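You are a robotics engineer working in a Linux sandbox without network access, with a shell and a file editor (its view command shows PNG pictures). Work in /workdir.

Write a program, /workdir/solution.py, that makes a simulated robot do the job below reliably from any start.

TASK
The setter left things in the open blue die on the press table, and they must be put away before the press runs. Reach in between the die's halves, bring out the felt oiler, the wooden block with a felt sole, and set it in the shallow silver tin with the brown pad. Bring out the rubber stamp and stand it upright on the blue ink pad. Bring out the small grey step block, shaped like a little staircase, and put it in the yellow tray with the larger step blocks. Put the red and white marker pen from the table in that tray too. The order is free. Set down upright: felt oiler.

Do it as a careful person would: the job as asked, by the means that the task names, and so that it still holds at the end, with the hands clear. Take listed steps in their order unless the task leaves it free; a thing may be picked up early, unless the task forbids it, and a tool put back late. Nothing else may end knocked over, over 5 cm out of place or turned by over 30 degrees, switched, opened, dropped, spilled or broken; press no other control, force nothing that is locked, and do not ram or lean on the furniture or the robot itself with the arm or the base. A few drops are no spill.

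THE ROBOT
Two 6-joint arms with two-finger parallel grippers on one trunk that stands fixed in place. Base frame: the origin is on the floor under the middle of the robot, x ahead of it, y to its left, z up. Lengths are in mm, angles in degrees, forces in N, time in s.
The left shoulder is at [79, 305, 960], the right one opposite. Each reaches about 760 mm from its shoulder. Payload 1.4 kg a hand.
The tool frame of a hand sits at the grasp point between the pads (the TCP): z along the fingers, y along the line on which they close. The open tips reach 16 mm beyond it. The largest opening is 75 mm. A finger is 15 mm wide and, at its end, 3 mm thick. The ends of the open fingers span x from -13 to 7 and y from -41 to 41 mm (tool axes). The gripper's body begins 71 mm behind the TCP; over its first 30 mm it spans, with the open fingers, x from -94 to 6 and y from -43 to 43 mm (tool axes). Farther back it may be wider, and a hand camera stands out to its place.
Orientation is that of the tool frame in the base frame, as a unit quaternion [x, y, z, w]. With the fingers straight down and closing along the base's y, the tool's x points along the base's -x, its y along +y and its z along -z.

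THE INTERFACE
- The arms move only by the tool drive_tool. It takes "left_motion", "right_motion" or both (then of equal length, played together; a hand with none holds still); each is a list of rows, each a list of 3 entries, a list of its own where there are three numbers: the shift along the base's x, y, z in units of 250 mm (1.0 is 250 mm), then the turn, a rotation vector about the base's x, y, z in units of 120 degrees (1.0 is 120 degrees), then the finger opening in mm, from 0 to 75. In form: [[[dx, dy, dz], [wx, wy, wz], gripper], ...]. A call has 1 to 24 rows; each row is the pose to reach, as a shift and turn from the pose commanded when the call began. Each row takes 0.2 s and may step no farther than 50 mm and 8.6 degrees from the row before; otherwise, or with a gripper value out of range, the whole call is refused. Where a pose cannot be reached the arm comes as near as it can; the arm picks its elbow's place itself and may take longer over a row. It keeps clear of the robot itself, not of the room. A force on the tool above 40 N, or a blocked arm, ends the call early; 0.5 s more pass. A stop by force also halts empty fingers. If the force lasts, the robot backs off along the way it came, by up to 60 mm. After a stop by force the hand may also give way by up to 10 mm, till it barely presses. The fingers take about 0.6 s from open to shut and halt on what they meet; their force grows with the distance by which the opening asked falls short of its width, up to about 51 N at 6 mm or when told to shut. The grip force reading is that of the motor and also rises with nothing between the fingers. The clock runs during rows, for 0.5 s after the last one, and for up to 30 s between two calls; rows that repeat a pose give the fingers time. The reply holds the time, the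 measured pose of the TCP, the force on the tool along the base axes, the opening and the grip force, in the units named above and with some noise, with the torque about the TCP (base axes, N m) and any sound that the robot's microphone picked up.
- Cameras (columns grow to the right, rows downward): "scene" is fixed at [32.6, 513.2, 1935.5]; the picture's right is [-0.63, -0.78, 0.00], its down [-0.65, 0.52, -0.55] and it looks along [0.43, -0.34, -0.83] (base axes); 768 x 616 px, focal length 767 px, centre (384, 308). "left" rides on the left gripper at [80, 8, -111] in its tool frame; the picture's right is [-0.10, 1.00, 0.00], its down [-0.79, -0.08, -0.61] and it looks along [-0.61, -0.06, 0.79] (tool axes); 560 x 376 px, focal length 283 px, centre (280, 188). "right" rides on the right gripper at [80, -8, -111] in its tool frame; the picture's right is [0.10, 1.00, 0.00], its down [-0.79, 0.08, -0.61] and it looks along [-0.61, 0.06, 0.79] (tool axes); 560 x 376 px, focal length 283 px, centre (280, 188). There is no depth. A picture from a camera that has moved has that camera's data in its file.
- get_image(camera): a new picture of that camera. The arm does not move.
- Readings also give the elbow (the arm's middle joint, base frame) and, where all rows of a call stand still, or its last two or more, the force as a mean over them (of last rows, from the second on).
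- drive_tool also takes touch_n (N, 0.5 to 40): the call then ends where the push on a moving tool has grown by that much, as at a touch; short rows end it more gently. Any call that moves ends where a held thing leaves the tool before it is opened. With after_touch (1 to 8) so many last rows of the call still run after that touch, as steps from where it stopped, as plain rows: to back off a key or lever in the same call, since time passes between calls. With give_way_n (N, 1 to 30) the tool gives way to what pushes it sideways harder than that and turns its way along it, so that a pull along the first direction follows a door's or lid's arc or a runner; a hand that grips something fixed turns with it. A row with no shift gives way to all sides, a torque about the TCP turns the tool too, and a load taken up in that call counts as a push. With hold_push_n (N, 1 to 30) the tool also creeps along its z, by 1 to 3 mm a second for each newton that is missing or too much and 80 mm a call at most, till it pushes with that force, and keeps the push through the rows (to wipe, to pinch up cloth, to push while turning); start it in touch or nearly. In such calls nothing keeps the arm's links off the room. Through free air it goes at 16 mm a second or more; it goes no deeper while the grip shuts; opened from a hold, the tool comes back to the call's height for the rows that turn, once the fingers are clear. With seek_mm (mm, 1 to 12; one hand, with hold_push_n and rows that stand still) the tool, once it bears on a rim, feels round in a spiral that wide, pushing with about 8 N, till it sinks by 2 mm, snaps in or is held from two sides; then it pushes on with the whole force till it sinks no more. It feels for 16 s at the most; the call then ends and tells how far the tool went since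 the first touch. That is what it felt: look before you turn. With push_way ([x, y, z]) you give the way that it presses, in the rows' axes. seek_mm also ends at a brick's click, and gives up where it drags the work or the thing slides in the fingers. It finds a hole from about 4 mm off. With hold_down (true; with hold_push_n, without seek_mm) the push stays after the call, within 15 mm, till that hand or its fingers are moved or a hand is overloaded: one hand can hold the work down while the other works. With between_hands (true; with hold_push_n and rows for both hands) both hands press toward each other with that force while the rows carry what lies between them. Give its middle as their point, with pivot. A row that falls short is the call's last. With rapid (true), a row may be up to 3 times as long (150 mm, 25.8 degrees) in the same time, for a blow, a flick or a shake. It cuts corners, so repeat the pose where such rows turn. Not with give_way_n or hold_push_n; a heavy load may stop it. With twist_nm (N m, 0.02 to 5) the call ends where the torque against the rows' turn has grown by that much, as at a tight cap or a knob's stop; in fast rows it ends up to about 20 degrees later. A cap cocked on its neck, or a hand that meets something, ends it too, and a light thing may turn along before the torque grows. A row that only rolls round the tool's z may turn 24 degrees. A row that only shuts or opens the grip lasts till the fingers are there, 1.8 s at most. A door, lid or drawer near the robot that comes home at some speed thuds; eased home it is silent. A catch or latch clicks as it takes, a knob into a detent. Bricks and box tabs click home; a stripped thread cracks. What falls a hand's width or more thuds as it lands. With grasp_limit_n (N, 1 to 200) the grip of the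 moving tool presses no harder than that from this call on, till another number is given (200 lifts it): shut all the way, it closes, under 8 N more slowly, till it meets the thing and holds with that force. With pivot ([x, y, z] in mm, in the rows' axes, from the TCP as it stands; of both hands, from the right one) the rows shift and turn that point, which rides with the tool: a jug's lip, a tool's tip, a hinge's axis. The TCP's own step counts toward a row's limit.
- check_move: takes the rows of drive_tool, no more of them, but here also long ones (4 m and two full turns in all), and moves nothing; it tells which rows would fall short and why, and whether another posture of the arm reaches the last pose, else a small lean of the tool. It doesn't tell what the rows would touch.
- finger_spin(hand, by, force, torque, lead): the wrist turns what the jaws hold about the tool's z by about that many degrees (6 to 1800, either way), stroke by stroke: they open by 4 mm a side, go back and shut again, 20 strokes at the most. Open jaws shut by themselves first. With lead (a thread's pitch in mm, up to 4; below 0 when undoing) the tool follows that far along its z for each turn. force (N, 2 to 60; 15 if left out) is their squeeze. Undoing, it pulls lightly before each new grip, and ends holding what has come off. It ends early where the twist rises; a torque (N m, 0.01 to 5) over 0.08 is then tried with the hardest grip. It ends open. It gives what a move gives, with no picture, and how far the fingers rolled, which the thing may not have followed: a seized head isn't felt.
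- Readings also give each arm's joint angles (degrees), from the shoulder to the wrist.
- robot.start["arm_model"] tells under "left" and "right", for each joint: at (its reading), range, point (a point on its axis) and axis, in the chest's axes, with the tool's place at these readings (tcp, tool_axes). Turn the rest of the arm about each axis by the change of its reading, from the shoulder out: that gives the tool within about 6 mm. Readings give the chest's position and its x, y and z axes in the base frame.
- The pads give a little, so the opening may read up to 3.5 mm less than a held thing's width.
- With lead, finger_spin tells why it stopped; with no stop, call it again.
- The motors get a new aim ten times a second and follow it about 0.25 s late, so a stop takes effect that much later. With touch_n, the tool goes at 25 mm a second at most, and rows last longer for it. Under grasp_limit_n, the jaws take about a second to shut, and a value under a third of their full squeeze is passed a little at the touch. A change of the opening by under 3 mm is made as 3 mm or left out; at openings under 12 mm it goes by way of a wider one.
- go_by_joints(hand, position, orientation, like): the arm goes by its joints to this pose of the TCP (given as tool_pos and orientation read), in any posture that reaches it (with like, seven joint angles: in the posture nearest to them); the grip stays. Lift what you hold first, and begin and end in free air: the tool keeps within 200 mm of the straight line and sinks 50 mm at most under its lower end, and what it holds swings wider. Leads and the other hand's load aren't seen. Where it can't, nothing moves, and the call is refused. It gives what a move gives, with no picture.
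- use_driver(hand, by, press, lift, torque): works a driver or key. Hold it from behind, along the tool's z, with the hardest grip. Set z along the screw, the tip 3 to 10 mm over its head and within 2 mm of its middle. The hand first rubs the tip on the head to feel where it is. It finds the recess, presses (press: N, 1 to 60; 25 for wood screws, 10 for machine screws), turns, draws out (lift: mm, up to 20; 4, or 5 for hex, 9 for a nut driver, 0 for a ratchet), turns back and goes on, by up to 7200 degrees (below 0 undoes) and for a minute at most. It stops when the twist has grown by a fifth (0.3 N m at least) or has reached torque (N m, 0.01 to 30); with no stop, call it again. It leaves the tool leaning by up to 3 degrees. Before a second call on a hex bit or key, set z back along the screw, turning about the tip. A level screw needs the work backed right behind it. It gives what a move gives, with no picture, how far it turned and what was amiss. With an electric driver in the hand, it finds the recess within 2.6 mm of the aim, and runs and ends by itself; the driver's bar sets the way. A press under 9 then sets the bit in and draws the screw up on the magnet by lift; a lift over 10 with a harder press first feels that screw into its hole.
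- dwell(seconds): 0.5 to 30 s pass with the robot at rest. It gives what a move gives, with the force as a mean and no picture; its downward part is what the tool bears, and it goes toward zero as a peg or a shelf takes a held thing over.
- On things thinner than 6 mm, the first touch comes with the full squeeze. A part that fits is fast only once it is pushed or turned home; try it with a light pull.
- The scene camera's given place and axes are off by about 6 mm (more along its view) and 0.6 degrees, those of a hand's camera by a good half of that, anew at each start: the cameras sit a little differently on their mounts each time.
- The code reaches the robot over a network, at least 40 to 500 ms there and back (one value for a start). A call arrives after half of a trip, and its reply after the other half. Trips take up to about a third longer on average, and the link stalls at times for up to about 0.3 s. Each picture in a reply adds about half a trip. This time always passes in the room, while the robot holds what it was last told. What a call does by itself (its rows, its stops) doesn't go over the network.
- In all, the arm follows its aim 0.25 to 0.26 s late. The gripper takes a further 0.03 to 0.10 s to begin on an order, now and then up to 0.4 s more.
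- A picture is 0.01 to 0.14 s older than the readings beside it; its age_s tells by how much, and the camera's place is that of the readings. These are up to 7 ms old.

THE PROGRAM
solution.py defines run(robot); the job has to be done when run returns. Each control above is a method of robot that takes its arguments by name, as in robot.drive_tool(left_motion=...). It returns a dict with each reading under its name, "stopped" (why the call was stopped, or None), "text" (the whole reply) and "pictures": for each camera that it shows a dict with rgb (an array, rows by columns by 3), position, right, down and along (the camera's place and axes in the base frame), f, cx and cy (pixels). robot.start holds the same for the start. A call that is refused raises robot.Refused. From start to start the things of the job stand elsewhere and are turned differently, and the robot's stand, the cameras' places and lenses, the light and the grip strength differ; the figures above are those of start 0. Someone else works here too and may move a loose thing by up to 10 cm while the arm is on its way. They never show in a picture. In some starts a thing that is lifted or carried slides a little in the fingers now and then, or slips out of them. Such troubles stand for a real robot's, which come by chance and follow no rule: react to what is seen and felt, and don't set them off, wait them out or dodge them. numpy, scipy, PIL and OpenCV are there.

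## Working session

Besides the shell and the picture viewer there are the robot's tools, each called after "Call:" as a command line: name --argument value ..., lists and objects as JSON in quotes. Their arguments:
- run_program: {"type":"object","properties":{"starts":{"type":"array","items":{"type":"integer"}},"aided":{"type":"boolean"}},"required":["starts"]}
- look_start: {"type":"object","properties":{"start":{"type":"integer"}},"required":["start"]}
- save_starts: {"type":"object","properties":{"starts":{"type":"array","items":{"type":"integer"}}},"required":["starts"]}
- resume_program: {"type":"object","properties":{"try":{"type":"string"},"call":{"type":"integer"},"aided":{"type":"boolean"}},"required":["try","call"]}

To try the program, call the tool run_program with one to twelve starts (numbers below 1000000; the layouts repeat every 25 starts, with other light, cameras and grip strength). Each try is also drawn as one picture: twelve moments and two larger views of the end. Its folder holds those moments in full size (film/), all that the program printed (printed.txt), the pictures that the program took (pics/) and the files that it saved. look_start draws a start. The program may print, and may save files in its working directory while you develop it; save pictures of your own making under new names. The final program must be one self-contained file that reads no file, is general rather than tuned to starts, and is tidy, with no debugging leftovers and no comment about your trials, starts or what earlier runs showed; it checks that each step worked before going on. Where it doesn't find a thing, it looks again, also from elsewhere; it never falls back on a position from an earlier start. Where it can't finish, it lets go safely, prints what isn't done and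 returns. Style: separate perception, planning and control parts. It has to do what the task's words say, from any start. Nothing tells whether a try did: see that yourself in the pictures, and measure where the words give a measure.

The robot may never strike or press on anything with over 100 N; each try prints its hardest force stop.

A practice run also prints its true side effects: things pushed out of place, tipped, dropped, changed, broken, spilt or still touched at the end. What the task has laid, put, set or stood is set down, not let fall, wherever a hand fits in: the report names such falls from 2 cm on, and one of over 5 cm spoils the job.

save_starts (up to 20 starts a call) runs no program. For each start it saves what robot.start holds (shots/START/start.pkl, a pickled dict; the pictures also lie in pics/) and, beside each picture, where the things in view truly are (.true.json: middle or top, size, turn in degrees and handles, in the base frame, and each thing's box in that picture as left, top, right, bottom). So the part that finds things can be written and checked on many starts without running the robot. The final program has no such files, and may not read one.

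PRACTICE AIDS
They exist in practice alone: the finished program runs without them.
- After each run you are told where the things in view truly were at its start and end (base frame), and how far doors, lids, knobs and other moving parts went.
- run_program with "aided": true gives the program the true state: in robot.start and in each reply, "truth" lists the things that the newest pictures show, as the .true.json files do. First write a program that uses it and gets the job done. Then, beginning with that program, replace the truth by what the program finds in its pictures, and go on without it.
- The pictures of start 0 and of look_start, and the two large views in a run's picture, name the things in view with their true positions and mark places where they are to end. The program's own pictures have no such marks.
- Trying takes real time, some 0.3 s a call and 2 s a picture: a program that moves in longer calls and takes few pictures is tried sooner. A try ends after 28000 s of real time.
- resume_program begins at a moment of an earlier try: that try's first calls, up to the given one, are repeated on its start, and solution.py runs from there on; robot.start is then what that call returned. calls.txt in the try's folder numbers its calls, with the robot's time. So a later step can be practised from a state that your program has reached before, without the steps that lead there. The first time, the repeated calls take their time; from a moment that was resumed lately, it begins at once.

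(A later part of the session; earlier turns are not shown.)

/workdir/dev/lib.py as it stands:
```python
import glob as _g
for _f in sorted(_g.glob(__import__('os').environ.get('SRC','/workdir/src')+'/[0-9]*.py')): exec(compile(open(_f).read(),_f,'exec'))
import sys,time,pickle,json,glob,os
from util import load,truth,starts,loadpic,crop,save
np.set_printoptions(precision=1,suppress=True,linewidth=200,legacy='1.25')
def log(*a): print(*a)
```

View /workdir/runs/019_start109/film.png

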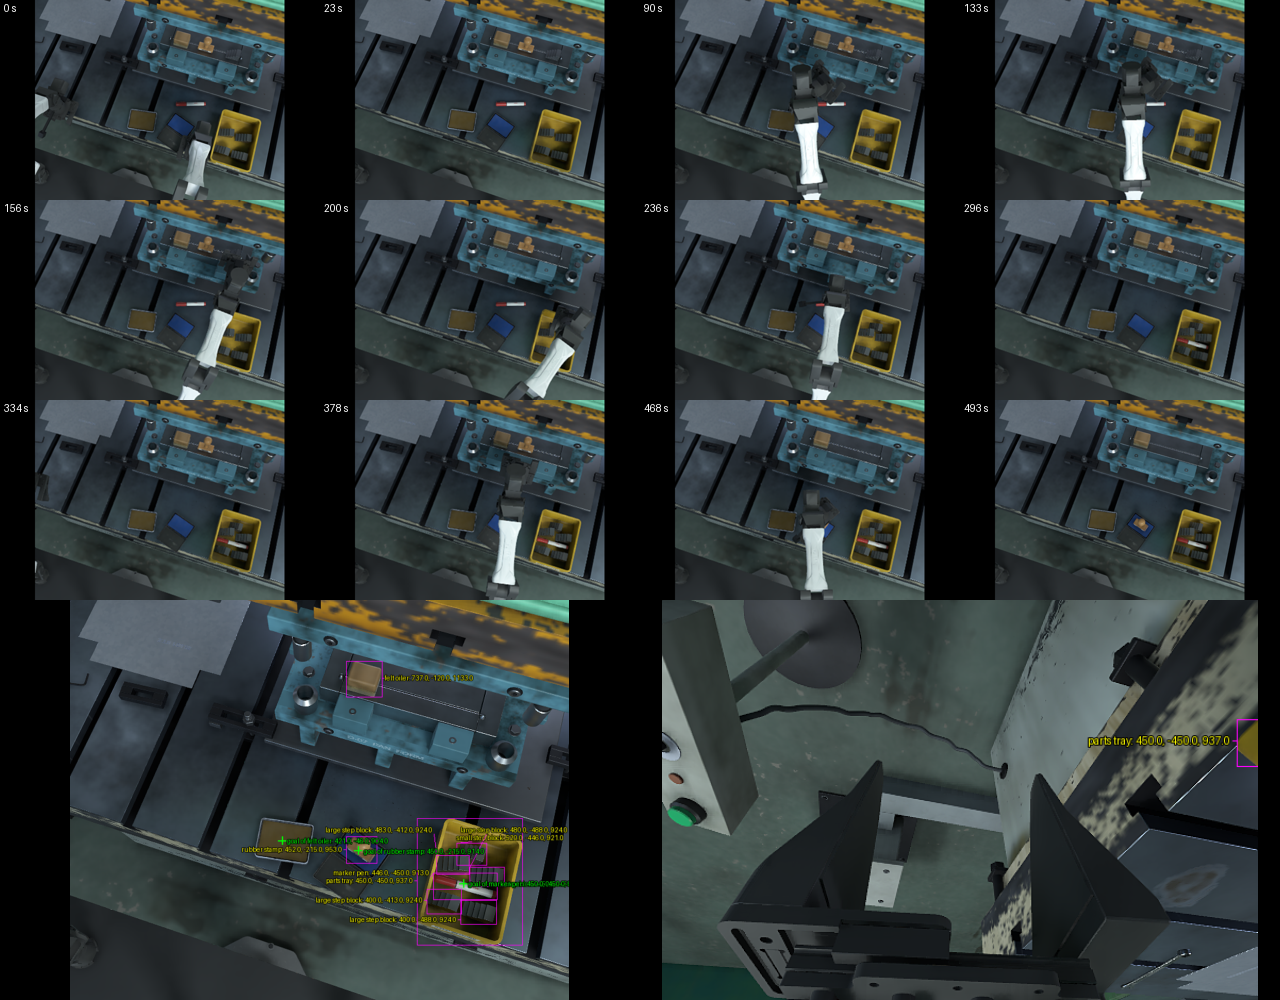

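```bash
cd /workdir; grep -v "^\[[0-9]* [0-9]*s\]     d " runs/019_start113/log.txt | cut -c1-230 | awk 'NR<=22 || /PLAN felt/ {p=1} NR==23{p=0} p' | head -170
```

```text
[3 2s] mount left [ 2.9 -1.7  7.3 -0.   0.1 -0. ] 0.82
[7 12s] mount right [-0.9 -1.3 -6.1  0.  -0.   0.1] 0.77
[10 20s]   miss yellow tray 0.0 0.0
[10 20s]   see yellow tray 0.86 1.0
[10 20s]   miss ink pad 0.0 0.0
[10 20s]   see ink pad 0.91 1.0
[10 20s]   miss oil tin 0.0 0.0
[10 20s]   see oil tin 0.98 1.0
[10 20s]   miss marker pen 0.0 0.0
[10 20s]   see marker pen 0.94 1.0
[10 20s]   miss felt oiler 0.0 0.0
[10 20s]   see felt oiler 0.62 0.96
[10 20s]   miss rubber stamp 0.0 0.0
[10 20s]   see rubber stamp 0.64 0.75
[10 20s]   large 0.92 1.0
[10 20s]   large 0.89 1.0
[10 20s]   large 0.88 0.85
[10 20s]   large 0.87 0.85
[10 20s]   large 0.45 0.93
[12 50s]   settled [ 3.1  1.4 -3.8] [-0.6  0.5  0.3]
[13 50s]   register 0.77 254 [-0.3  0.2  0.6  2.5 -1.7 -0.4  2.3 -5.3  2.4]
[13 50s]   miss small step block 0.0 0.0
[83 226s] PLAN felt oiler 0 right 20.0 [437.3 -46.  911.5] [ 34.8  21.1  88.8  49.3 104.2  32.8] [ 30.8  33.3  70.   63.   68.8 -56.1]
[85 236s]   settled [ 3.2  0.4 -1.9] [-0.2  0.5 -0.3]
[86 236s]   register 0.8 227 [-0.3 -0.6  0.3  0.2  0.  -0.2  1.6 -1.4 -1.4]
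[86 236s]   see yellow tray 0.69 0.07
[86 236s]   see ink pad 0.91 0.81
[86 236s]   see oil tin 1.03 0.66
[86 236s]   see felt oiler 0.73 1.0
[86 236s]   see rubber stamp 0.5 0.48
[86 236s]   view right True err [-1.1 -0.3  0.8  2.6 -2.3 -1.3  5.4 -0.8 -1.2] [('pad', [444.0, -221.0, 907.0]), ('tin', [436.0, -51.0, 909.0]), ('oiler', [408.0, -74.0, 934.0])]
[87 239s]   settled [-1.7 -0.7 -1.8] [-0.2  0.3  0.4]
[88 239s]   register 0.78 283 [ 0.   0.1 -0.1  0.1 -0.  -0.1  0.2  0.1 -0.2]
[88 239s]   see yellow tray 0.06 0.0
[88 239s]   see ink pad 0.88 0.87
[88 239s]   see oil tin 1.03 0.64
[88 239s]   see felt oiler 0.62 1.0
[88 239s]   see rubber stamp 0.46 0.45
[88 239s]   view right True err [-1.1 -0.3  0.5  2.9 -2.4 -1.4  5.6 -0.5 -1.2] [('pad', [445.0, -221.0, 907.0]), ('tin', [436.0, -51.0, 909.0]), ('oiler', [406.0, -72.0, 934.0])]
[90 244s]   settled [-0.6  0.2  0.6] [ 0.   0.1 -0.2]
[91 246s]   settled [-0.2 -0.9 -1.4] [-0.2  0.4 -0.2]
[91 246s]   grip felt oiler tool [406.4 -70.7 942.9] true None force [-0.4  0.7  1.2]
[92 249s]   gap 0.0 60
[92 249s] SETBACK the fingers missed the felt oiler
[95 255s] PLAN felt oiler 0 left 20.3 [435.7 -51.  911.5] [ 52.4  39.6  62.5  54.8 117.   46.8] [ 38.5  38.4  64.9  49.9  66.6 -38.1]
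[99 272s]   settled [ 1.4 -0.3 -1.9] [ 0.4  0.  -0.3]
[100 272s]   register 0.9 264 [-0.7  0.   0.5  1.   1.6  1.2 -3.  -1.2  0.4]
[100 272s]   see yellow tray 0.06 0.0
[100 272s]   see ink pad 0.93 0.73
[100 272s]   see oil tin 1.02 0.54
[100 272s]   miss felt oiler 0.57 0.97
[100 272s]   see felt oiler 0.58 0.82
[100 272s]   see rubber stamp 0.45 0.86
[100 272s]   view left True err [-0.8 -0.1  0.4  1.4  1.4  1.2 -2.4 -2.5  0.9] [('pad', [444.0, -219.0, 907.0]), ('tin', [437.0, -51.0, 909.0])]
[100 272s] SETBACK the felt oiler is not where it was
[101 283s]   settled [0.1 1.9 7.1] [-0.5 -0.1 -0.4]
[102 283s]   register 0.84 286 [ 0.5  0.2 -0.   0.6  0.1  0.5  1.6  0.9  0.5]
[102 283s]   see yellow tray 1.0 0.46
[102 283s]   see ink pad 0.92 0.86
[102 283s]   see oil tin 1.01 0.76
[102 283s]   miss felt oiler 0.0 0.0
[102 283s]   felt [ 50.3  -8.7 -24.   46.4]
[102 283s]   see felt oiler 0.64 0.94
[102 283s]   see rubber stamp 0.43 0.68
[102 283s]   view left True err [-0.1  0.2  0.1  2.3  1.6  1.8 -0.3 -1.1  1.7] [('tray', [441.0, -454.0, 938.0]), ('pad', [441.0, -220.0, 907.0]), ('tin', [436.0, -51.0, 909.0]), ('oiler', [404.0, -17.0, 934.0])]
[103 294s]   settled [-2.4  0.3  0.2] [-0.   0.1  0.8]
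[104 294s]   register 0.87 279 [ 0.2 -0.3  0.4 -0.4  0.2  0.3  1.7  0.8 -1.1]
[104 294s]   see yellow tray 1.02 0.41
[104 294s]   see ink pad 0.92 1.0
[104 294s]   see oil tin 1.03 0.34
[104 294s]   felt [ 15.9 -11.3   1.5  26.3]
[104 294s]   see felt oiler 0.72 1.0
[104 294s]   see rubber stamp 0.4 0.76
[104 294s]   view left True err [ 0.1 -0.2  0.6  1.8  1.7  2.2  1.8 -0.1  0.3] [('tray', [448.0, -454.0, 938.0]), ('pad', [442.0, -220.0, 907.0]), ('tin', [435.0, -51.0, 909.0]), ('oiler', [402.0, -22.0, 934.0])]
[104 294s] PLAN felt oiler 0 left 23.1 [435.3 -51.5 911.5] [ 58.   17.8 114.   -0.4 140.2  34. ] [ 31.9  41.3  65.3  63.1  67.1 115.3]
[105 298s]   settled [ 1.3 -0.9 -0.6] [-0.2 -0.4 -0.3]
[106 298s]   register 0.82 282 [ 0.3 -0.1  0.3 -0.2  0.4  0.4  1.   1.2  0.3]
[106 298s]   see yellow tray 1.01 0.19
[106 298s]   see ink pad 0.91 1.0
[106 298s]   see oil tin 0.62 0.35
[106 298s]   miss felt oiler 0.27 1.0
[106 298s]   see felt oiler 0.32 0.99
[106 298s]   see rubber stamp 0.26 0.84
[106 298s]   view left True err [ 0.3 -0.2  0.8  1.7  2.   2.6  2.1  1.   0.8] [('tray', [451.0, -452.0, 938.0]), ('pad', [443.0, -221.0, 907.0]), ('tin', [436.0, -52.0, 909.0])]
[106 298s] SETBACK the felt oiler is not where it was
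[107 309s]   settled [ 0.7 -1.3 -3.7] [ 1.1  0.6 -0.9]
[108 309s]   register 0.7 225 [ 0.2 -0.  -0.1  0.3  0.2  0.2  1.1  0.   1. ]
[108 309s]   see yellow tray 0.87 0.45
[108 309s]   see ink pad 0.95 0.8
[108 309s]   see oil tin 1.03 0.77
[108 309s]   miss felt oiler 0.0 0.0
[108 309s]   felt [ 49.2  -4.1 -15.   42.9]
[108 309s]   see felt oiler 0.64 1.0
[108 309s]   see rubber stamp 0.47 0.68
[108 309s]   view left True err [ 0.5 -0.3  0.6  2.2  2.1  2.8  3.4  1.4  2. ] [('tray', [443.0, -455.0, 938.0]), ('pad', [441.0, -220.0, 907.0]), ('tin', [435.0, -50.0, 909.0]), ('oiler', [405.0, -13.0, 934.0])]
[109 320s]   settled [-1.8 -0.4 -1. ] [ 0.2 -0.1  0.7]
[110 320s]   register 0.87 285 [ 0.1  0.2  0.  -0.3 -0.1 -0.1  0.5  0.7 -0.8]
[110 320s]   see yellow tray 1.02 0.4
[110 320s]   see ink pad 0.93 1.0
[110 320s]   see oil tin 1.02 0.4
[110 320s]   felt [  7.7 -10.4  -3.6  25.7]
[110 320s]   see felt oiler 0.69 0.96
[110 320s]   see rubber stamp 0.39 0.7
[110 320s]   view left True err [ 0.6 -0.1  0.6  1.8  2.   2.7  4.   2.   1.2] [('tray', [448.0, -454.0, 938.0]), ('pad', [441.0, -220.0, 907.0]), ('tin', [435.0, -52.0, 909.0]), ('oiler', [402.0, -22.0, 934.0])]
[110 320s] PLAN felt oiler 0 left 22.8 [435.2 -51.6 911.5] [ 58.3  17.7 114.2  -0.9 140.   33.8] [ 32.2  41.1  65.8  62.7  67.2 115.5]
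[111 324s]   settled [-0.5  0.6  5.8] [-0.6 -1.1 -0.1]
[112 324s]   register 0.84 287 [ 0.1  0.1  0.1 -0.1  0.2  0.2 -0.4  0.5  0.3]
[112 324s]   see yellow tray 1.01 0.2
[112 324s]   see ink pad 0.91 1.0
[112 324s]   see oil tin 0.59 0.34
[112 324s]   miss felt oiler 0.28 1.0
[112 324s]   see felt oiler 0.32 1.0
[112 324s]   see rubber stamp 0.21 0.94
[112 324s]   view left True err [ 0.6 -0.   0.8  1.7  2.2  2.9  3.7  2.4  1.3] [('tray', [447.0, -450.0, 938.0]), ('pad', [443.0, -221.0, 907.0])]
[112 324s] SETBACK the felt oiler is not where it was
[113 335s]   settled [ 2.  -0.5 -3.9] [ 1.1  0.8 -1.2]
[114 335s]   register 0.7 231 [ 0.2 -0.1  0.  -0.2 -0.  -0.3 -0.2 -0.2 -0.1]
[114 335s]   see yellow tray 0.89 0.45
[114 335s]   see ink pad 0.94 0.81
[114 335s]   see oil tin 1.02 0.77
[114 335s]   miss felt oiler 0.0 0.0
[114 335s]   see felt oiler 0.59 1.0
[114 335s]   miss rubber stamp 0.34 1.0
[114 335s]   see rubber stamp 0.44 1.0
[114 335s]   view left True err [ 0.8 -0.1  0.7  1.6  2.1  2.6  3.7  2.5  1.5] [('tray', [440.0, -455.0, 938.0]), ('pad', [440.0, -221.0, 907.0]), ('tin', [435.0, -51.0, 909.0])]
[117 352s]   see yellow tray 0.89 1.0
[117 352s]   see ink pad 0.95 1.0
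[117 352s]   see oil tin 1.04 1.0
[117 352s]   see marker pen 0.96 0.92
[117 352s]   miss felt oiler 0.0 0.0
[117 352s]   felt [-19.1  -0.4  22.3  -9.5]
[117 352s]   see felt oiler 0.64 1.0
[117 352s]   see small step block 0.87 1.0
[119 367s]   settled [ 2.5  4.6 -0.2] [-0.3 -0.4  0.4]
[120 367s]   register 0.8 231 [-0.1  0.1 -0.1  0.1  0.1  0.1  0.1 -0.   0.2]
[120 367s]   see ink pad 0.97 0.47
[120 367s]   see oil tin 1.03 0.77
[120 367s]   miss felt oiler 0.54 1.0
[120 367s]   felt [-18.3  -4.1  24.2   7.7]
[120 367s]   see felt oiler 0.66 1.0
[120 367s]   view right True err [-1.2 -0.2  0.5  3.  -2.3 -1.2  5.6 -0.5 -1.1] [('pad', [444.0, -221.0, 907.0]), ('tin', [435.0, -51.0, 909.0]), ('oiler', [409.0, -84.0, 934.0])]
[120 367s] SETBACK no grip brings the felt oiler to the oil tin
[121 399s]   settled [-2.4 -1.9 -1.3] [-0.1  0.8 -0.2]
[122 399s]   register 0.83 235 [-0.   0.  -0.  -0.  -0.  -0.   0.2  0.1  0.2]
[122 399s]   see ink pad 0.96 0.5
[122 399s]   see oil tin 1.03 1.0
[122 399s]   miss felt oiler 0.0 0.0
[122 399s]   felt [ 59.6 -58.9 -83.1 -12.9]
[122 399s]   see felt oiler 0.86 0.55
[122 399s]   view right True err [-1.3 -0.1  0.4  3.  -2.4 -1.3  6.1 -0.4 -0.7] [('pad', [444.0, -221.0, 907.0]), ('tin', [436.0, -51.0, 909.0]), ('oiler', [763.0, -127.0, 1133.0])]
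[122 399s] SETBACK no grip brings the felt oiler to the oil tin
[123 408s]   settled [-0.7 -1.8  3.7] [ 0.3 -0.9 -0.3]
[124 408s]   register 0.73 236 [ 0.4 -0.1  0.4  0.1 -0.1  0.1  0.8  0.   0.9]
[124 408s]   miss felt oiler 0.0 0.0
[124 408s]   felt [ 60.3  15.2 -43.1   0. ]
[124 408s]   see felt oiler 0.89 1.0
[124 408s]   view right True err [-0.9 -0.3  1.   3.  -2.5 -1.1  7.2 -0.2  1. ] [('oiler', [739.0, -120.0, 1133.0])]
[124 408s] PLAN felt oiler 1 right 38.3 [397.4 201.  900. ] [ 19.7  50.2  35.4   9.7 109.7   1.8] [ 69.9  45.6  92.7 -39.5 145.    7.2]
[125 415s]   settled [ 2.7  4.1 -9.4] [-0.2  0.6 -0.1]
[126 415s]   register 0.67 209 [-0.1  0.1  0.  -0.1  0.1 -0.1 -0.2  0.  -0.3]
[126 415s]   felt [ 68.   -1.6 -49.6   1.6]
[126 415s]   see felt oiler 0.9 1.0
[126 415s]   view right True err [-1.  -0.2  1.   2.8 -2.3 -1.3  6.7 -0.2  0.5] [('oiler', [740.0, -121.0, 1133.0])]
[127 419s]   settled [-3.6 -5.6  7.7] [-0.4 -0.3 -0.1]
[128 419s]   register 0.74 256 [ 0.2  0.1  0.   0.  -0.   0.  -0.  -0.1 -0.1]
[128 419s]   felt [ 63.2   0.1 -45.3   1.5]
[128 419s]   see felt oiler 0.73 1.0
[128 419s]   view right True err [-0.8 -0.1  1.   2.8 -2.4 -1.2  6.6 -0.4  0.4] [('oiler', [735.0, -121.0, 1133.0])]
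[131 425s]   settled [-1.1  0.6  1.6] [0.2 0.3 0.2]
[132 427s]   settled [ 1.6 -0.  -0.8] [-0.2 -0.1  0. ]
```

View /workdir/runs/019_start113/film.png

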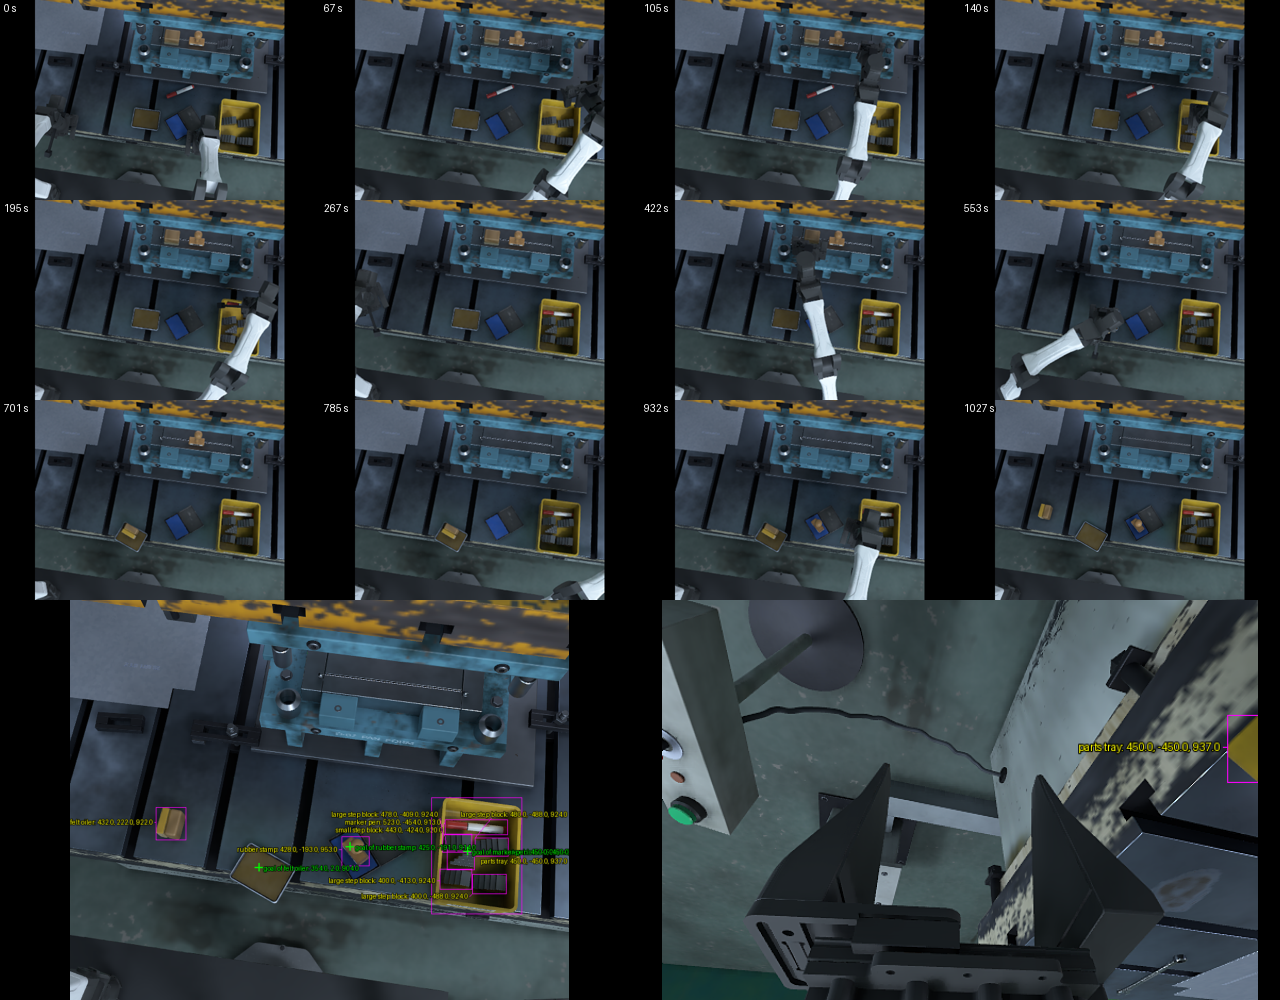

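```bash
cd /workdir; awk -F'[][ ]' '$2>=132 && $2<=215' runs/019_start113/log.txt | grep -v "register\|see yellow\|see ink\|see marker" | cut -c1-250 | head -150
```

```text
[132 427s]     d r 6 [ 728.3 -121.2 1144.2] 85 F [-8.4 -1.8 -2.8] gap 74.7 
[132 427s]   settled [ 1.6 -0.  -0.8] [-0.2 -0.1  0. ]
[132 427s]   grip felt oiler tool [ 728.3 -121.2 1144.2] true None force [-8.4 -1.8 -2.8]
[133 429s]     d r 3 [ 730.3 -121.6 1144.1] 85 F [-1.3  0.5  0.9] gap 59.2 
[133 429s]   gap 59.2 60
[134 430s]     d r 6 [ 728.7 -121.5 1146.1] 86 F [9.  2.  2.9] gap 59.2 
[135 432s]     d r 5 [ 725.2 -122.8 1160. ] 87 F [-4.1 -2.1 -3. ] gap 59.2 
[136 434s]     d r 7 [ 672.5 -121.6 1172.2] 79 F [ 1.5  0.7 -1. ] gap 59.2 
[136 434s]   settled [-2.   0.5  3. ] [ 1.1 -0.5  0. ]
[136 434s]   placing 0 15.4 [397.4 201.  900. ] 0 [ 69.8  45.6  92.5 -39.6 145.    7.1]
[137 440s]     d r 18 [ 528.3   62.1 1149.8] 90 F [3.  3.  0.7] gap 59.2 
[138 444s]     d r 18 [ 389.3  197.9 1001.5] 86 F [-1.1 -4.1 -0.3] gap 59.2 
[139 446s]     d r 4 [391.4 200.2 990.5] 85 F [-2.  -4.9 -0.3] gap 59.2 
[139 446s]   settled [ 1.5 -0.4 -1.4] [-0.2  0.  -0. ]
[140 446s]   grip 0.62 0.94 10 [0.7 0.5 4.3] [0.1 3.1 0.1]
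[140 446s]   view right True err [-0.7  0.2  0.7  2.9 -2.5 -1.5  6.6  0.5 -0.2] []
[141 446s]   see oil tin 1.04 1.0
[141 446s]   see small step block 0.8 1.0
[141 446s]   placing 0 17.7 [397.4 201.  900. ] 0 [ 70.6  46.2  95.4 -48.5 145.9   2.6]
[142 451s]     d r 5 [390.  199.3 992. ] 88 F [-0.5 -0.3  1. ] gap 59.2 
[142 451s]   settled [-2.9 -1.4 -2.4] [-0.6 -0.1 -0.1]
[143 453s]     d r 7 [386.9 198.7 950.5] 88 F [ 0.4 -0.4  1.5] gap 59.2 
[144 455s]     d r 4 [386.6 197.9 947.7] 88 F [0.4 0.7 1.2] gap 59.2 
[144 455s]   settled [ 0.5 -0.  -0.1] [ 0.  -0.2  0.2]
[145 457s]     d r 5 [388.3 199.5 940.5] 90 F [-0.4 -1.5  3.5] gap 59.2 
[145 457s]   lower 5.9 [-0.4 -1.5  3.5]
[146 458s]     d r 4 [389.1 199.6 940. ] 90 F [-0.3 -1.1  4.4] gap 59.2 
[146 458s]   lower 5.4 [-0.3 -1.1  4.4]
[147 460s]     d r 4 [388.4 200.5 939.6] 90 F [-1.5 -3.   6.1] gap 59.2 
[147 460s]   lower 5.0 [-1.5 -3.   6.1]
[148 461s]     d r 4 [387.8 201.2 938.7] 89 F [-1.4 -2.   7.5] gap 59.2 
[148 461s]   lower 4.1 [-1.4 -2.   7.5]
[148 461s]   release felt oiler tool [387.8 201.2 938.7] true None force [-1.4 -2.   7.5]
[149 463s]     d r 3 [385.8 197.  909.7] 86 F [ 0.  -0.1  3.3] gap 74.1 
[150 466s]     d r 11 [327.9 179.7 930.8] 74 F [ 1.1  1.5 -2. ] gap 74.2 
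[151 467s]     d r 3 [327.9 179.7 930.8] 74 F [ 1.   1.6 -3. ] gap 74.2 
[151 467s] PLAN felt oiler 0 left 8.9 [437.1 -48.6 911.5] [ 22.1   0.  119.8  30.9 110.   31.2] [ 48.2  39.2  63.7  51.9 115.1  42.1]
[152 472s]     d r 21 [ 538.6 -108.5 1145. ] 77 F [ 0.   0.3 -2. ] gap 74.2 
[153 477s]     d r 21 [ 377.2 -487.  1145.1] 58 F [ 2.9 -0.3  3.5] gap 74.2 
[154 482s]     d r 21 [ 102.  -544.3 1025.2] 5 F [ 0.7  3.4 -2.8] gap 74.2 
[155 487s]     d l 22 [ 345.9  193.5 1042.4] 27 F [-0.5  0.2 -1. ] gap 75.0 
[155 487s]   settled [ 2.2 -1.6  0.3] [-0.1 -0.5 -0.1]
[156 487s]   see oil tin 0.69 0.31
[156 487s]   felt [ 81.3   7.5 -71.3  26.3]
[156 487s]   see felt oiler 1.0 1.0
[156 487s]   view left True err [ 0.7 -0.2  0.8  1.5  2.   2.8  4.   1.7  1.2] [('tin', [435.0, -49.0, 909.0]), ('oiler', [402.0, 199.0, 923.0])]
[157 490s]     d l 5 [ 370.3  189.  1004.7] 35 F [1.7 0.1 0.9] gap 75.0 
[157 490s]   settled [-1.4  1.7  0.5] [ 0.3  0.1 -0.1]
[158 490s]   see oil tin 0.23 0.08
[158 490s]   felt [ 81.1   7.4 -68.2  20. ]
[158 490s]   see felt oiler 1.0 1.0
[158 490s]   view left True err [ 0.7 -0.1  0.7  1.5  2.   2.8  4.2  1.7  0.8] [('oiler', [402.0, 199.0, 923.0])]
[159 492s]     d l 6 [383.6 195.7 975.1] 36 F [-1.3 -0.9  1.3] gap 75.0 
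[160 494s]     d l 4 [383.8 194.9 970. ] 35 F [-2.1  0.7  0.3] gap 75.0 
[160 494s]   settled [ 0.  -0.   1.3] [-0.1 -0.   0.1]
[161 496s]     d l 7 [403.  198.4 932.5] 35 F [ 0.  -0.7  2.5] gap 75.0 
[162 498s]     d l 4 [401.5 198.7 929. ] 35 F [ 1.4 -1.1  1.1] gap 75.0 
[162 498s]   settled [0.8 0.6 1. ] [-0.2 -0.4  0.2]
[162 498s]   grip felt oiler tool [401.5 198.7 929. ] true None force [ 1.4 -1.1  1.1]
[163 499s]     d l 3 [401.4 199.4 926.6] 35 F [ 2.6 -1.9  1. ] gap 59.4 
[163 499s]   gap 59.4 60
[164 501s]     d l 6 [399.1 200.4 938.4] 34 F [ 0.   0.  -3.1] gap 59.4 
[165 503s]     d l 5 [398.9 200.4 948.3] 34 F [-0.6 -0.5 -2.9] gap 59.4 
[166 505s]     d l 8 [ 369.8  191.7 1001.3] 34 F [ 1.2  0.6 -2.3] gap 59.1 
[166 505s]   settled [-1.6 -0.5  0.6] [-0.1 -0.4  0.2]
[166 505s]   placing 0 5.1 [435.  -48.6 911.5] 0 [ 48.4  38.8  64.9  51.5 115.1  42.2]
[167 510s]     d l 19 [ 434.1  -46.8 1001.7] 36 F [-0.7  1.7 -0.2] gap 59.1 
[167 510s]   settled [ 0.  -1.8 -8.6] [0.6 0.8 0.1]
[168 510s]   grip 0.56 0.94 10 [ 7.9  0.1 19. ] [-2.5  0.6  2.3]
[168 510s]   see oil tin 0.82 0.59
[168 510s]   view left True err [ 0.3 -0.5  1.4  1.8  1.6  2.7  6.5 -1.5  2.8] [('pad', [444.0, -222.0, 907.0]), ('tin', [429.0, -52.0, 909.0])]
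[168 510s]   placing 0 6.1 [429.3 -52.5 911.5] 0 [ 49.2  37.7  67.1  50.9 115.5  43.2]
[169 513s]     d l 4 [429.2 -52.6 990.5] 34 F [ 2.1 -1.9  1.3] gap 59.1 
[169 513s]   settled [-0.7  0.1  2.6] [ 0.1 -0.4  0.1]
[170 515s]     d l 6 [431.  -51.3 973.3] 37 F [ 1.5 -3.1  7.6] gap 59.1 
[171 516s]     d l 5 [435.7 -53.2 969.5] 38 F [-3.4  4.   7.6] gap 59.1 
[172 518s]     d l 5 [438.9 -55.4 966.5] 38 F [-1.8  2.6  9.7] gap 59.2 
[173 520s]     d l 5 [444.2 -56.1 961.2] 38 F [ 1.1  2.2 12.9] gap 59.4 
[174 521s]     d l 5 [445.9 -57.  955.4] 38 F [ 2.7  3.4 12.4] gap 59.4 
[174 521s]   settled [-17.4   4.6  -4.3] [ 1.5  3.2 -0.6]
[175 524s]     d l 12 [448.2 -55.9 958.9] 39 F [-4.7  6.1 -2. ] gap 59.4 
[175 524s] SETBACK the left arm does not get to its aim
[176 527s]     d l 9 [ 408.9  -59.3 1015.5] 38 F [ 0.7 -0.2 -2.1] gap 59.4 
[176 527s]   placing 0 4.9 [429.3 -52.5 911.5] 0 [ 49.2  37.7  67.1  50.9 115.5  43.2]
[177 529s]     d l 5 [ 427.   -52.5 1006.5] 36 F [-1.8  1.9 -1. ] gap 59.4 
[178 530s]     d l 4 [428.8 -52.4 993.3] 35 F [-4.6  4.6 -1.8] gap 59.4 
[178 530s]   settled [-0.3 -0.1 -0.2] [ 0.   0.2 -0.2]
[179 530s]   grip 0.55 0.96 10 [-9.8 -0.6 13.9] [ -0.5 -54.2   1.6]
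[179 530s]   see oil tin 0.91 0.66
[179 530s]   view left True err [ 0.4 -0.4  1.3  1.8  1.7  2.8  6.8 -2.3  3. ] [('pad', [447.0, -221.0, 907.0]), ('tin', [431.0, -52.0, 909.0])]
[179 530s]   placing 0 5.3 [431.3 -52.  911.5] 0 [ 48.9  37.5  67.5  50.3 115.2  42.4]
[179 530s]   settled [ 2.3  2.5 -0.9] [ 0.1  0.2 -0.6]
[180 534s]     d l 6 [434.4 -57.1 960.6] 36 F [ 2.7 -5.   5.3] gap 59.3 
[181 535s]     d l 4 [434.4 -56.1 959.5] 36 F [ 1.3 -6.   6.5] gap 59.3 
[182 536s]     d l 4 [434.  -55.8 959.2] 36 F [-3.   1.1  3.9] gap 59.3 
[183 538s]     d l 4 [433.8 -56.2 958.5] 36 F [-3.1  3.6  5.2] gap 59.3 
[184 540s]     d l 4 [434.1 -56.  957.7] 36 F [-0.1 -1.4  9.2] gap 59.3 
[184 540s]   settled [-3.6  4.1 -6.6] [1.1 1.2 0.1]
[185 542s]     d l 5 [433.8 -56.3 956.1] 37 F [-1.  -1.7 17. ] gap 59.3 
[185 542s]   lower 18.0 [-1.  -1.7 17. ]
[186 544s]     d l 5 [435.2 -56.4 953.6] 38 F [-4.9 -0.1 21.6] gap 59.3 
[186 544s]   lower 15.5 [-4.9 -0.1 21.6]
[187 546s]     d l 5 [436.6 -56.  945.5] 37 F [-8.8  4.  24.3] gap 59.3 
[187 546s]   lower 7.4 [-8.8  4.  24.3]
[188 548s]     d l 5 [439.5 -56.8 944.1] 37 F [-6.8  1.  28.6] gap 59.4 
[188 548s]   lower 6.0 [-6.8  1.  28.6]
[189 549s]     d l 5 [445.7 -58.4 957.5] 40 F [-1.4  1.2  1.9] gap 59.4 
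[189 549s]   ! stopped in row 3 (left hand): the arm was blocked; the commanded pose is now the measured one None []
[190 549s] SETBACK the left arm was stopped (stopped in row 3 (left hand): the arm was blocked; the commanded pose is now the measured one)
[191 553s]     d l 9 [ 402.2  -54.4 1004.7] 36 F [-0.1  1.5 -2.4] gap 59.4 
[191 553s]   placing 0 4.8 [431.3 -52.  911.5] 0 [ 48.9  37.5  67.5  50.3 115.2  42.4]
[192 555s]     d l 5 [ 428.6  -52.6 1005. ] 36 F [-4.5  4.5 -3.2] gap 59.4 
[193 556s]     d l 4 [430.3 -52.6 997. ] 35 F [-2.5  0.6 -0.2] gap 59.4 
[193 556s]   settled [ 0.1  0.7 -3.9] [0.6 0.1 0.1]
[194 556s]   grip 0.5 0.98 10 [-9.9 -1.   7.2] [ -0.5 -55.    1.5]
[194 556s]   see oil tin 0.81 0.66
[194 556s]   view left True err [ 0.6 -0.5  1.3  1.8  1.7  2.8  6.7 -2.5  3.2] [('pad', [445.0, -222.0, 907.0]), ('tin', [434.0, -53.0, 909.0])]
[194 556s]   placing 0 5.5 [434.3 -52.9 911.5] 0 [ 48.6  38.   66.8  50.2 114.8  41.5]
[195 559s]     d l 4 [432.4 -51.7 990.5] 34 F [-5.   4.6 -2.4] gap 59.4 
[195 559s]   settled [ 1.1 -1.2  2.6] [-0.5 -0.5 -0. ]
[196 561s]     d l 6 [438.2 -56.1 959.3] 36 F [ 3.5 -4.8  4.8] gap 59.3 
[197 563s]     d l 4 [438.  -55.2 958.3] 36 F [ 1.8 -3.5  6.6] gap 59.3 
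[198 564s]     d l 4 [437.6 -55.6 958.4] 36 F [-0.9  1.1  4.7] gap 59.3 
[199 566s]     d l 4 [437.4 -55.8 957.9] 36 F [-0.8  1.7  6.8] gap 59.3 
[200 567s]     d l 4 [437.3 -56.3 956.8] 36 F [-2.   0.6  6.6] gap 59.3 
[200 567s]   settled [-3.8  3.4 -5.7] [ 0.8  1.  -0. ]
[201 569s]     d l 5 [436.8 -56.  955.4] 37 F [-4.6  2.3 11.6] gap 59.3 
[201 569s]   lower 17.3 [-4.6  2.3 11.6]
[202 571s]     d l 5 [438.  -56.2 953.3] 37 F [-6.8  3.8 19.3] gap 59.3 
[202 571s]   lower 15.2 [-6.8  3.8 19.3]
[203 573s]     d l 5 [447.5 -57.8 948.4] 38 F [-4.9  3.6 23.2] gap 59.6 
[203 573s]   lower 10.3 [-4.9  3.6 23.2]
[204 575s]     d l 5 [463.  -59.1 923.7] 39 F [ 2.   0.7 19.1] gap 59.2 
[204 575s]   lower -14.4 [ 2.   0.7 19.1]
[204 575s]   release felt oiler tool [463.  -59.1 923.7] true None force [ 2.   0.7 19.1]
[205 577s]     d l 3 [461.7 -63.4 924.2] 40 F [ 1.7  0.3 17.1] gap 74.1 
[206 580s]     d l 11 [392.7 -45.4 928.8] 29 F [ 2.7 -1.5  6.9] gap 74.2 
[207 581s]     d l 3 [392.7 -45.5 929.6] 29 F [ 2.6 -0.4  5.6] gap 74.2 
[208 581s]   see oil tin 0.22 0.45
[208 581s]   miss felt oiler 0.52 0.76
[208 581s]   see felt oiler 0.57 0.83
[208 581s]   view left False err [ 0.6 -0.7  1.1  1.7  1.8  2.9  6.7 -2.4  3.2] [('pad', [447.0, -231.0, 907.0])]
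[209 590s]     d l 13 [382.8   6.7 998.3] 21 F [ 2.6 -3.1  2.5] gap 74.2 
[210 593s]     d l 8 [ 416.6  -14.8 1038.9] 30 F [-4.4  3.5 -3.8] gap 74.2 
[210 593s]   settled [ 1.5 -1.8 -6.5] [-0.2  0.8  0.7]
[211 593s]   miss oil tin 0.12 0.43
[211 593s]   see oil tin 0.2 0.59
[211 593s]   miss felt oiler 0.0 0.0
[211 593s]   see felt oiler 0.49 0.9
[211 593s]   view left True err [ 0.3 -0.7  1.5  1.8  1.5  2.4  6.5 -1.6  2.1] [('tray', [447.0, -458.0, 938.0]), ('pad', [442.0, -225.0, 907.0])]
```

```bash
cd /workdir/dev; export OMP_NUM_THREADS=1 OPENBLAS_NUM_THREADS=1; cat vw.py sc.py ts.py | head -120; python vw.py 19:113 140,158,168,179,194,208 3 1 0
```

```text
# usage: vw.py run n1,n2,.. [cols] [scale] [overlay]
from lib import *
from PIL import Image
SH={k.name:k for k in (*LOOSE,LARGE_BLOCK,PRESS)}
def rundir(r):
    a,_,b=str(r).partition(':'); return glob.glob(f'/workdir/runs/{int(a):03d}_start{b}*')[0]
def views(r): return pickle.load(open(rundir(r)+('/replay.pkl' if os.environ.get('RP') else '/views.pkl'),'rb'))
def handfiles(r): return sorted(f for f in glob.glob(rundir(r)+'/pics/*.png') if not os.path.basename(f).startswith('000'))
def picof(r,v):
    calls=[l for l in open(rundir(r)+'/calls.txt')]
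    k=sum('get_image' in l for l in calls if l.split()[0].rstrip(':.').isdigit() and int(l.split()[0].rstrip(':.'))<=v['n'])
    f=handfiles(r)[k-1]; assert v['side'] in f,(f,v['side'])
    d=loadpic(f); p=Picture(d); p.camera=Pose(*v['camera']); return d,p
def draw(r,v,k=1.0,ov=1):
    d,p=picof(r,v); a=((d['rgb']/255.)**.75*255).astype(np.uint8); a=cv2.resize(a,None,fx=k,fy=k,interpolation=cv2.INTER_CUBIC)
    B=[Body(SH[n],Pose(pp,R)) for n,pp,R in v['bodies']]
    if v['held']: B.append(Body(SH[v['held'][0]],p.camera@Pose(*v['mount']).inverse()@Pose(*v['held'][1:])))
    for b in B if ov else []:
        o=Outline.of_shape(p,b.shape,Guess(b.pose),[c for c in B if c is not b],most=400)
        if len(o):
            c=(0,255,0) if b.shape.name in v['seen'] else (255,0,255) if v['held'] and b is B[-1] else (255,160,0)
            for u in o.drawn(p)[1]: cv2.circle(a,tuple(((u+.5)*k).astype(int)),0 if k<1.3 else 1,c,-1)
    a=np.ascontiguousarray(a[::-1,::-1]); cv2.putText(a,str(v['n']),(5,18),0,.6,(255,255,0)); return a
if __name__=='__main__':
    r=sys.argv[1]; V={v['n']:v for v in views(r)}; ns=eval('['+sys.argv[2]+']'); cols=int(sys.argv[3]) if len(sys.argv)>3 else 2
    k=float(sys.argv[4]) if len(sys.argv)>4 else 1.; ov=int(sys.argv[5]) if len(sys.argv)>5 else 1
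    ims=[draw(r,V[n],k,ov) for n in ns]; ims+=[0*ims[0]]*(-len(ims)%cols)
    save(np.vstack([np.hstack(ims[i:i+cols]) for i in range(0,len(ims),cols)]),'/workdir/dev/a.png')
from vw import *
def scene(r,n):
    v=[v for v in views(r) if v['n']==n][0]; d,p=picof(r,v); M=Pose(*v['mount']); cam=p.camera; p.camera=M
    for s in hand_shape(v['gap'],1 if v['side']=='left' else -1).solids: p.cover(s.points,3)
    p.camera=cam
    return v,p,[Body(SH[n],Pose(pp,R)) for n,pp,R in v['bodies']]
if __name__=='__main__':
  for n in (42,44,49,52):
    v,p,B=scene(11,n); S=[b for b in B if b.shape is not BLOCK]; pl=level_places(S); t0=time.time()
    print(n,p.camera.p,np.array(likely_places(p,BLOCK,pl,S,10)).round().tolist())
    m=match(p,BLOCK,Pose([694,24,1110],about_z(-90)),S); print('  true',m.quality,m.share,m.pose.p)
    m=search(p,BLOCK,pl,S,BLOCK.rests[:1],10); print('  found',m.quality,m.share,m.pose.p,heading(m.pose.R[:,0]),time.time()-t0)
from lib import *
KINDS={'parts tray':TRAY,'ink pad':INK_PAD,'oil pad tin':TIN,'marker pen':PEN,'felt oiler':OILER,'rubber stamp':STAMP,'small step block':BLOCK}
def tpose(t):
    P=Pose([*t['centre'][:2],t['foot_top_z'][0]],about_z(t['yaw']))
    return P@Pose((0,-36,0)) if t['name']=='ink pad' else P
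if __name__=='__main__':
  for s in eval(sys.argv[1]):
    d=load(s); t0=time.time(); p=Picture(d['pictures']['scene'])
    for h in('left','right'):
        L=Linkage(d['arm_model'][h],Pose(d['chest position'])); m,r=L.balls(L.zero,hand_balls(75))
        for u,z,rr in zip(p.project(m),p.depth(m),r):
            if z>100: cv2.circle(p.blind,tuple(u.astype(int)),int((rr+14)*p.f/z),1,-1)
    press,q=find_press(p,[4,4,6,.45,.45,.45]); T={t['name']:t for t in truth(s) if 'centre' in t}
    e=press.pose.p-np.array(T['rubber stamp']['centre'])+(90,0,249)
    out=f'{s} press {q:.2f} {e[:2]} {heading(press.pose.R[:,0]):.1f} {time.time()-t0:.0f}s|'; B=[press]
    for n,k in KINDS.items():
        t0=time.time(); pl=level_places([press])
        if k in(OILER,STAMP,BLOCK): pl=pl[pl[:,2]>1100]
        else: pl=pl[pl[:,2]<905]
        q,P,sh=search(p,k,pl,B,k.rests[:1]); ok=False
        if P is not None and n in T:
            tp=tpose(T[n]); dp=np.linalg.norm((P.p-tp.p-e)[:2]); dy=wrapped(heading(P.R[:,0])-heading(tp.R[:,0]),k.rests[0][1]); ok=dp<12
            out+=f' {n.split()[-1]} {q:.2f}/{sh:.1f} '+(f'{dp:.0f},{dy:.0f}' if ok else f'WRONG{dp:.0f}')+f' {time.time()-t0:.0f}s|'
        else: out+=f' {n.split()[-1]} none {q:.2f}|'
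        if ok: B.append(Body(k,P))
    print(out,flush=True)
```

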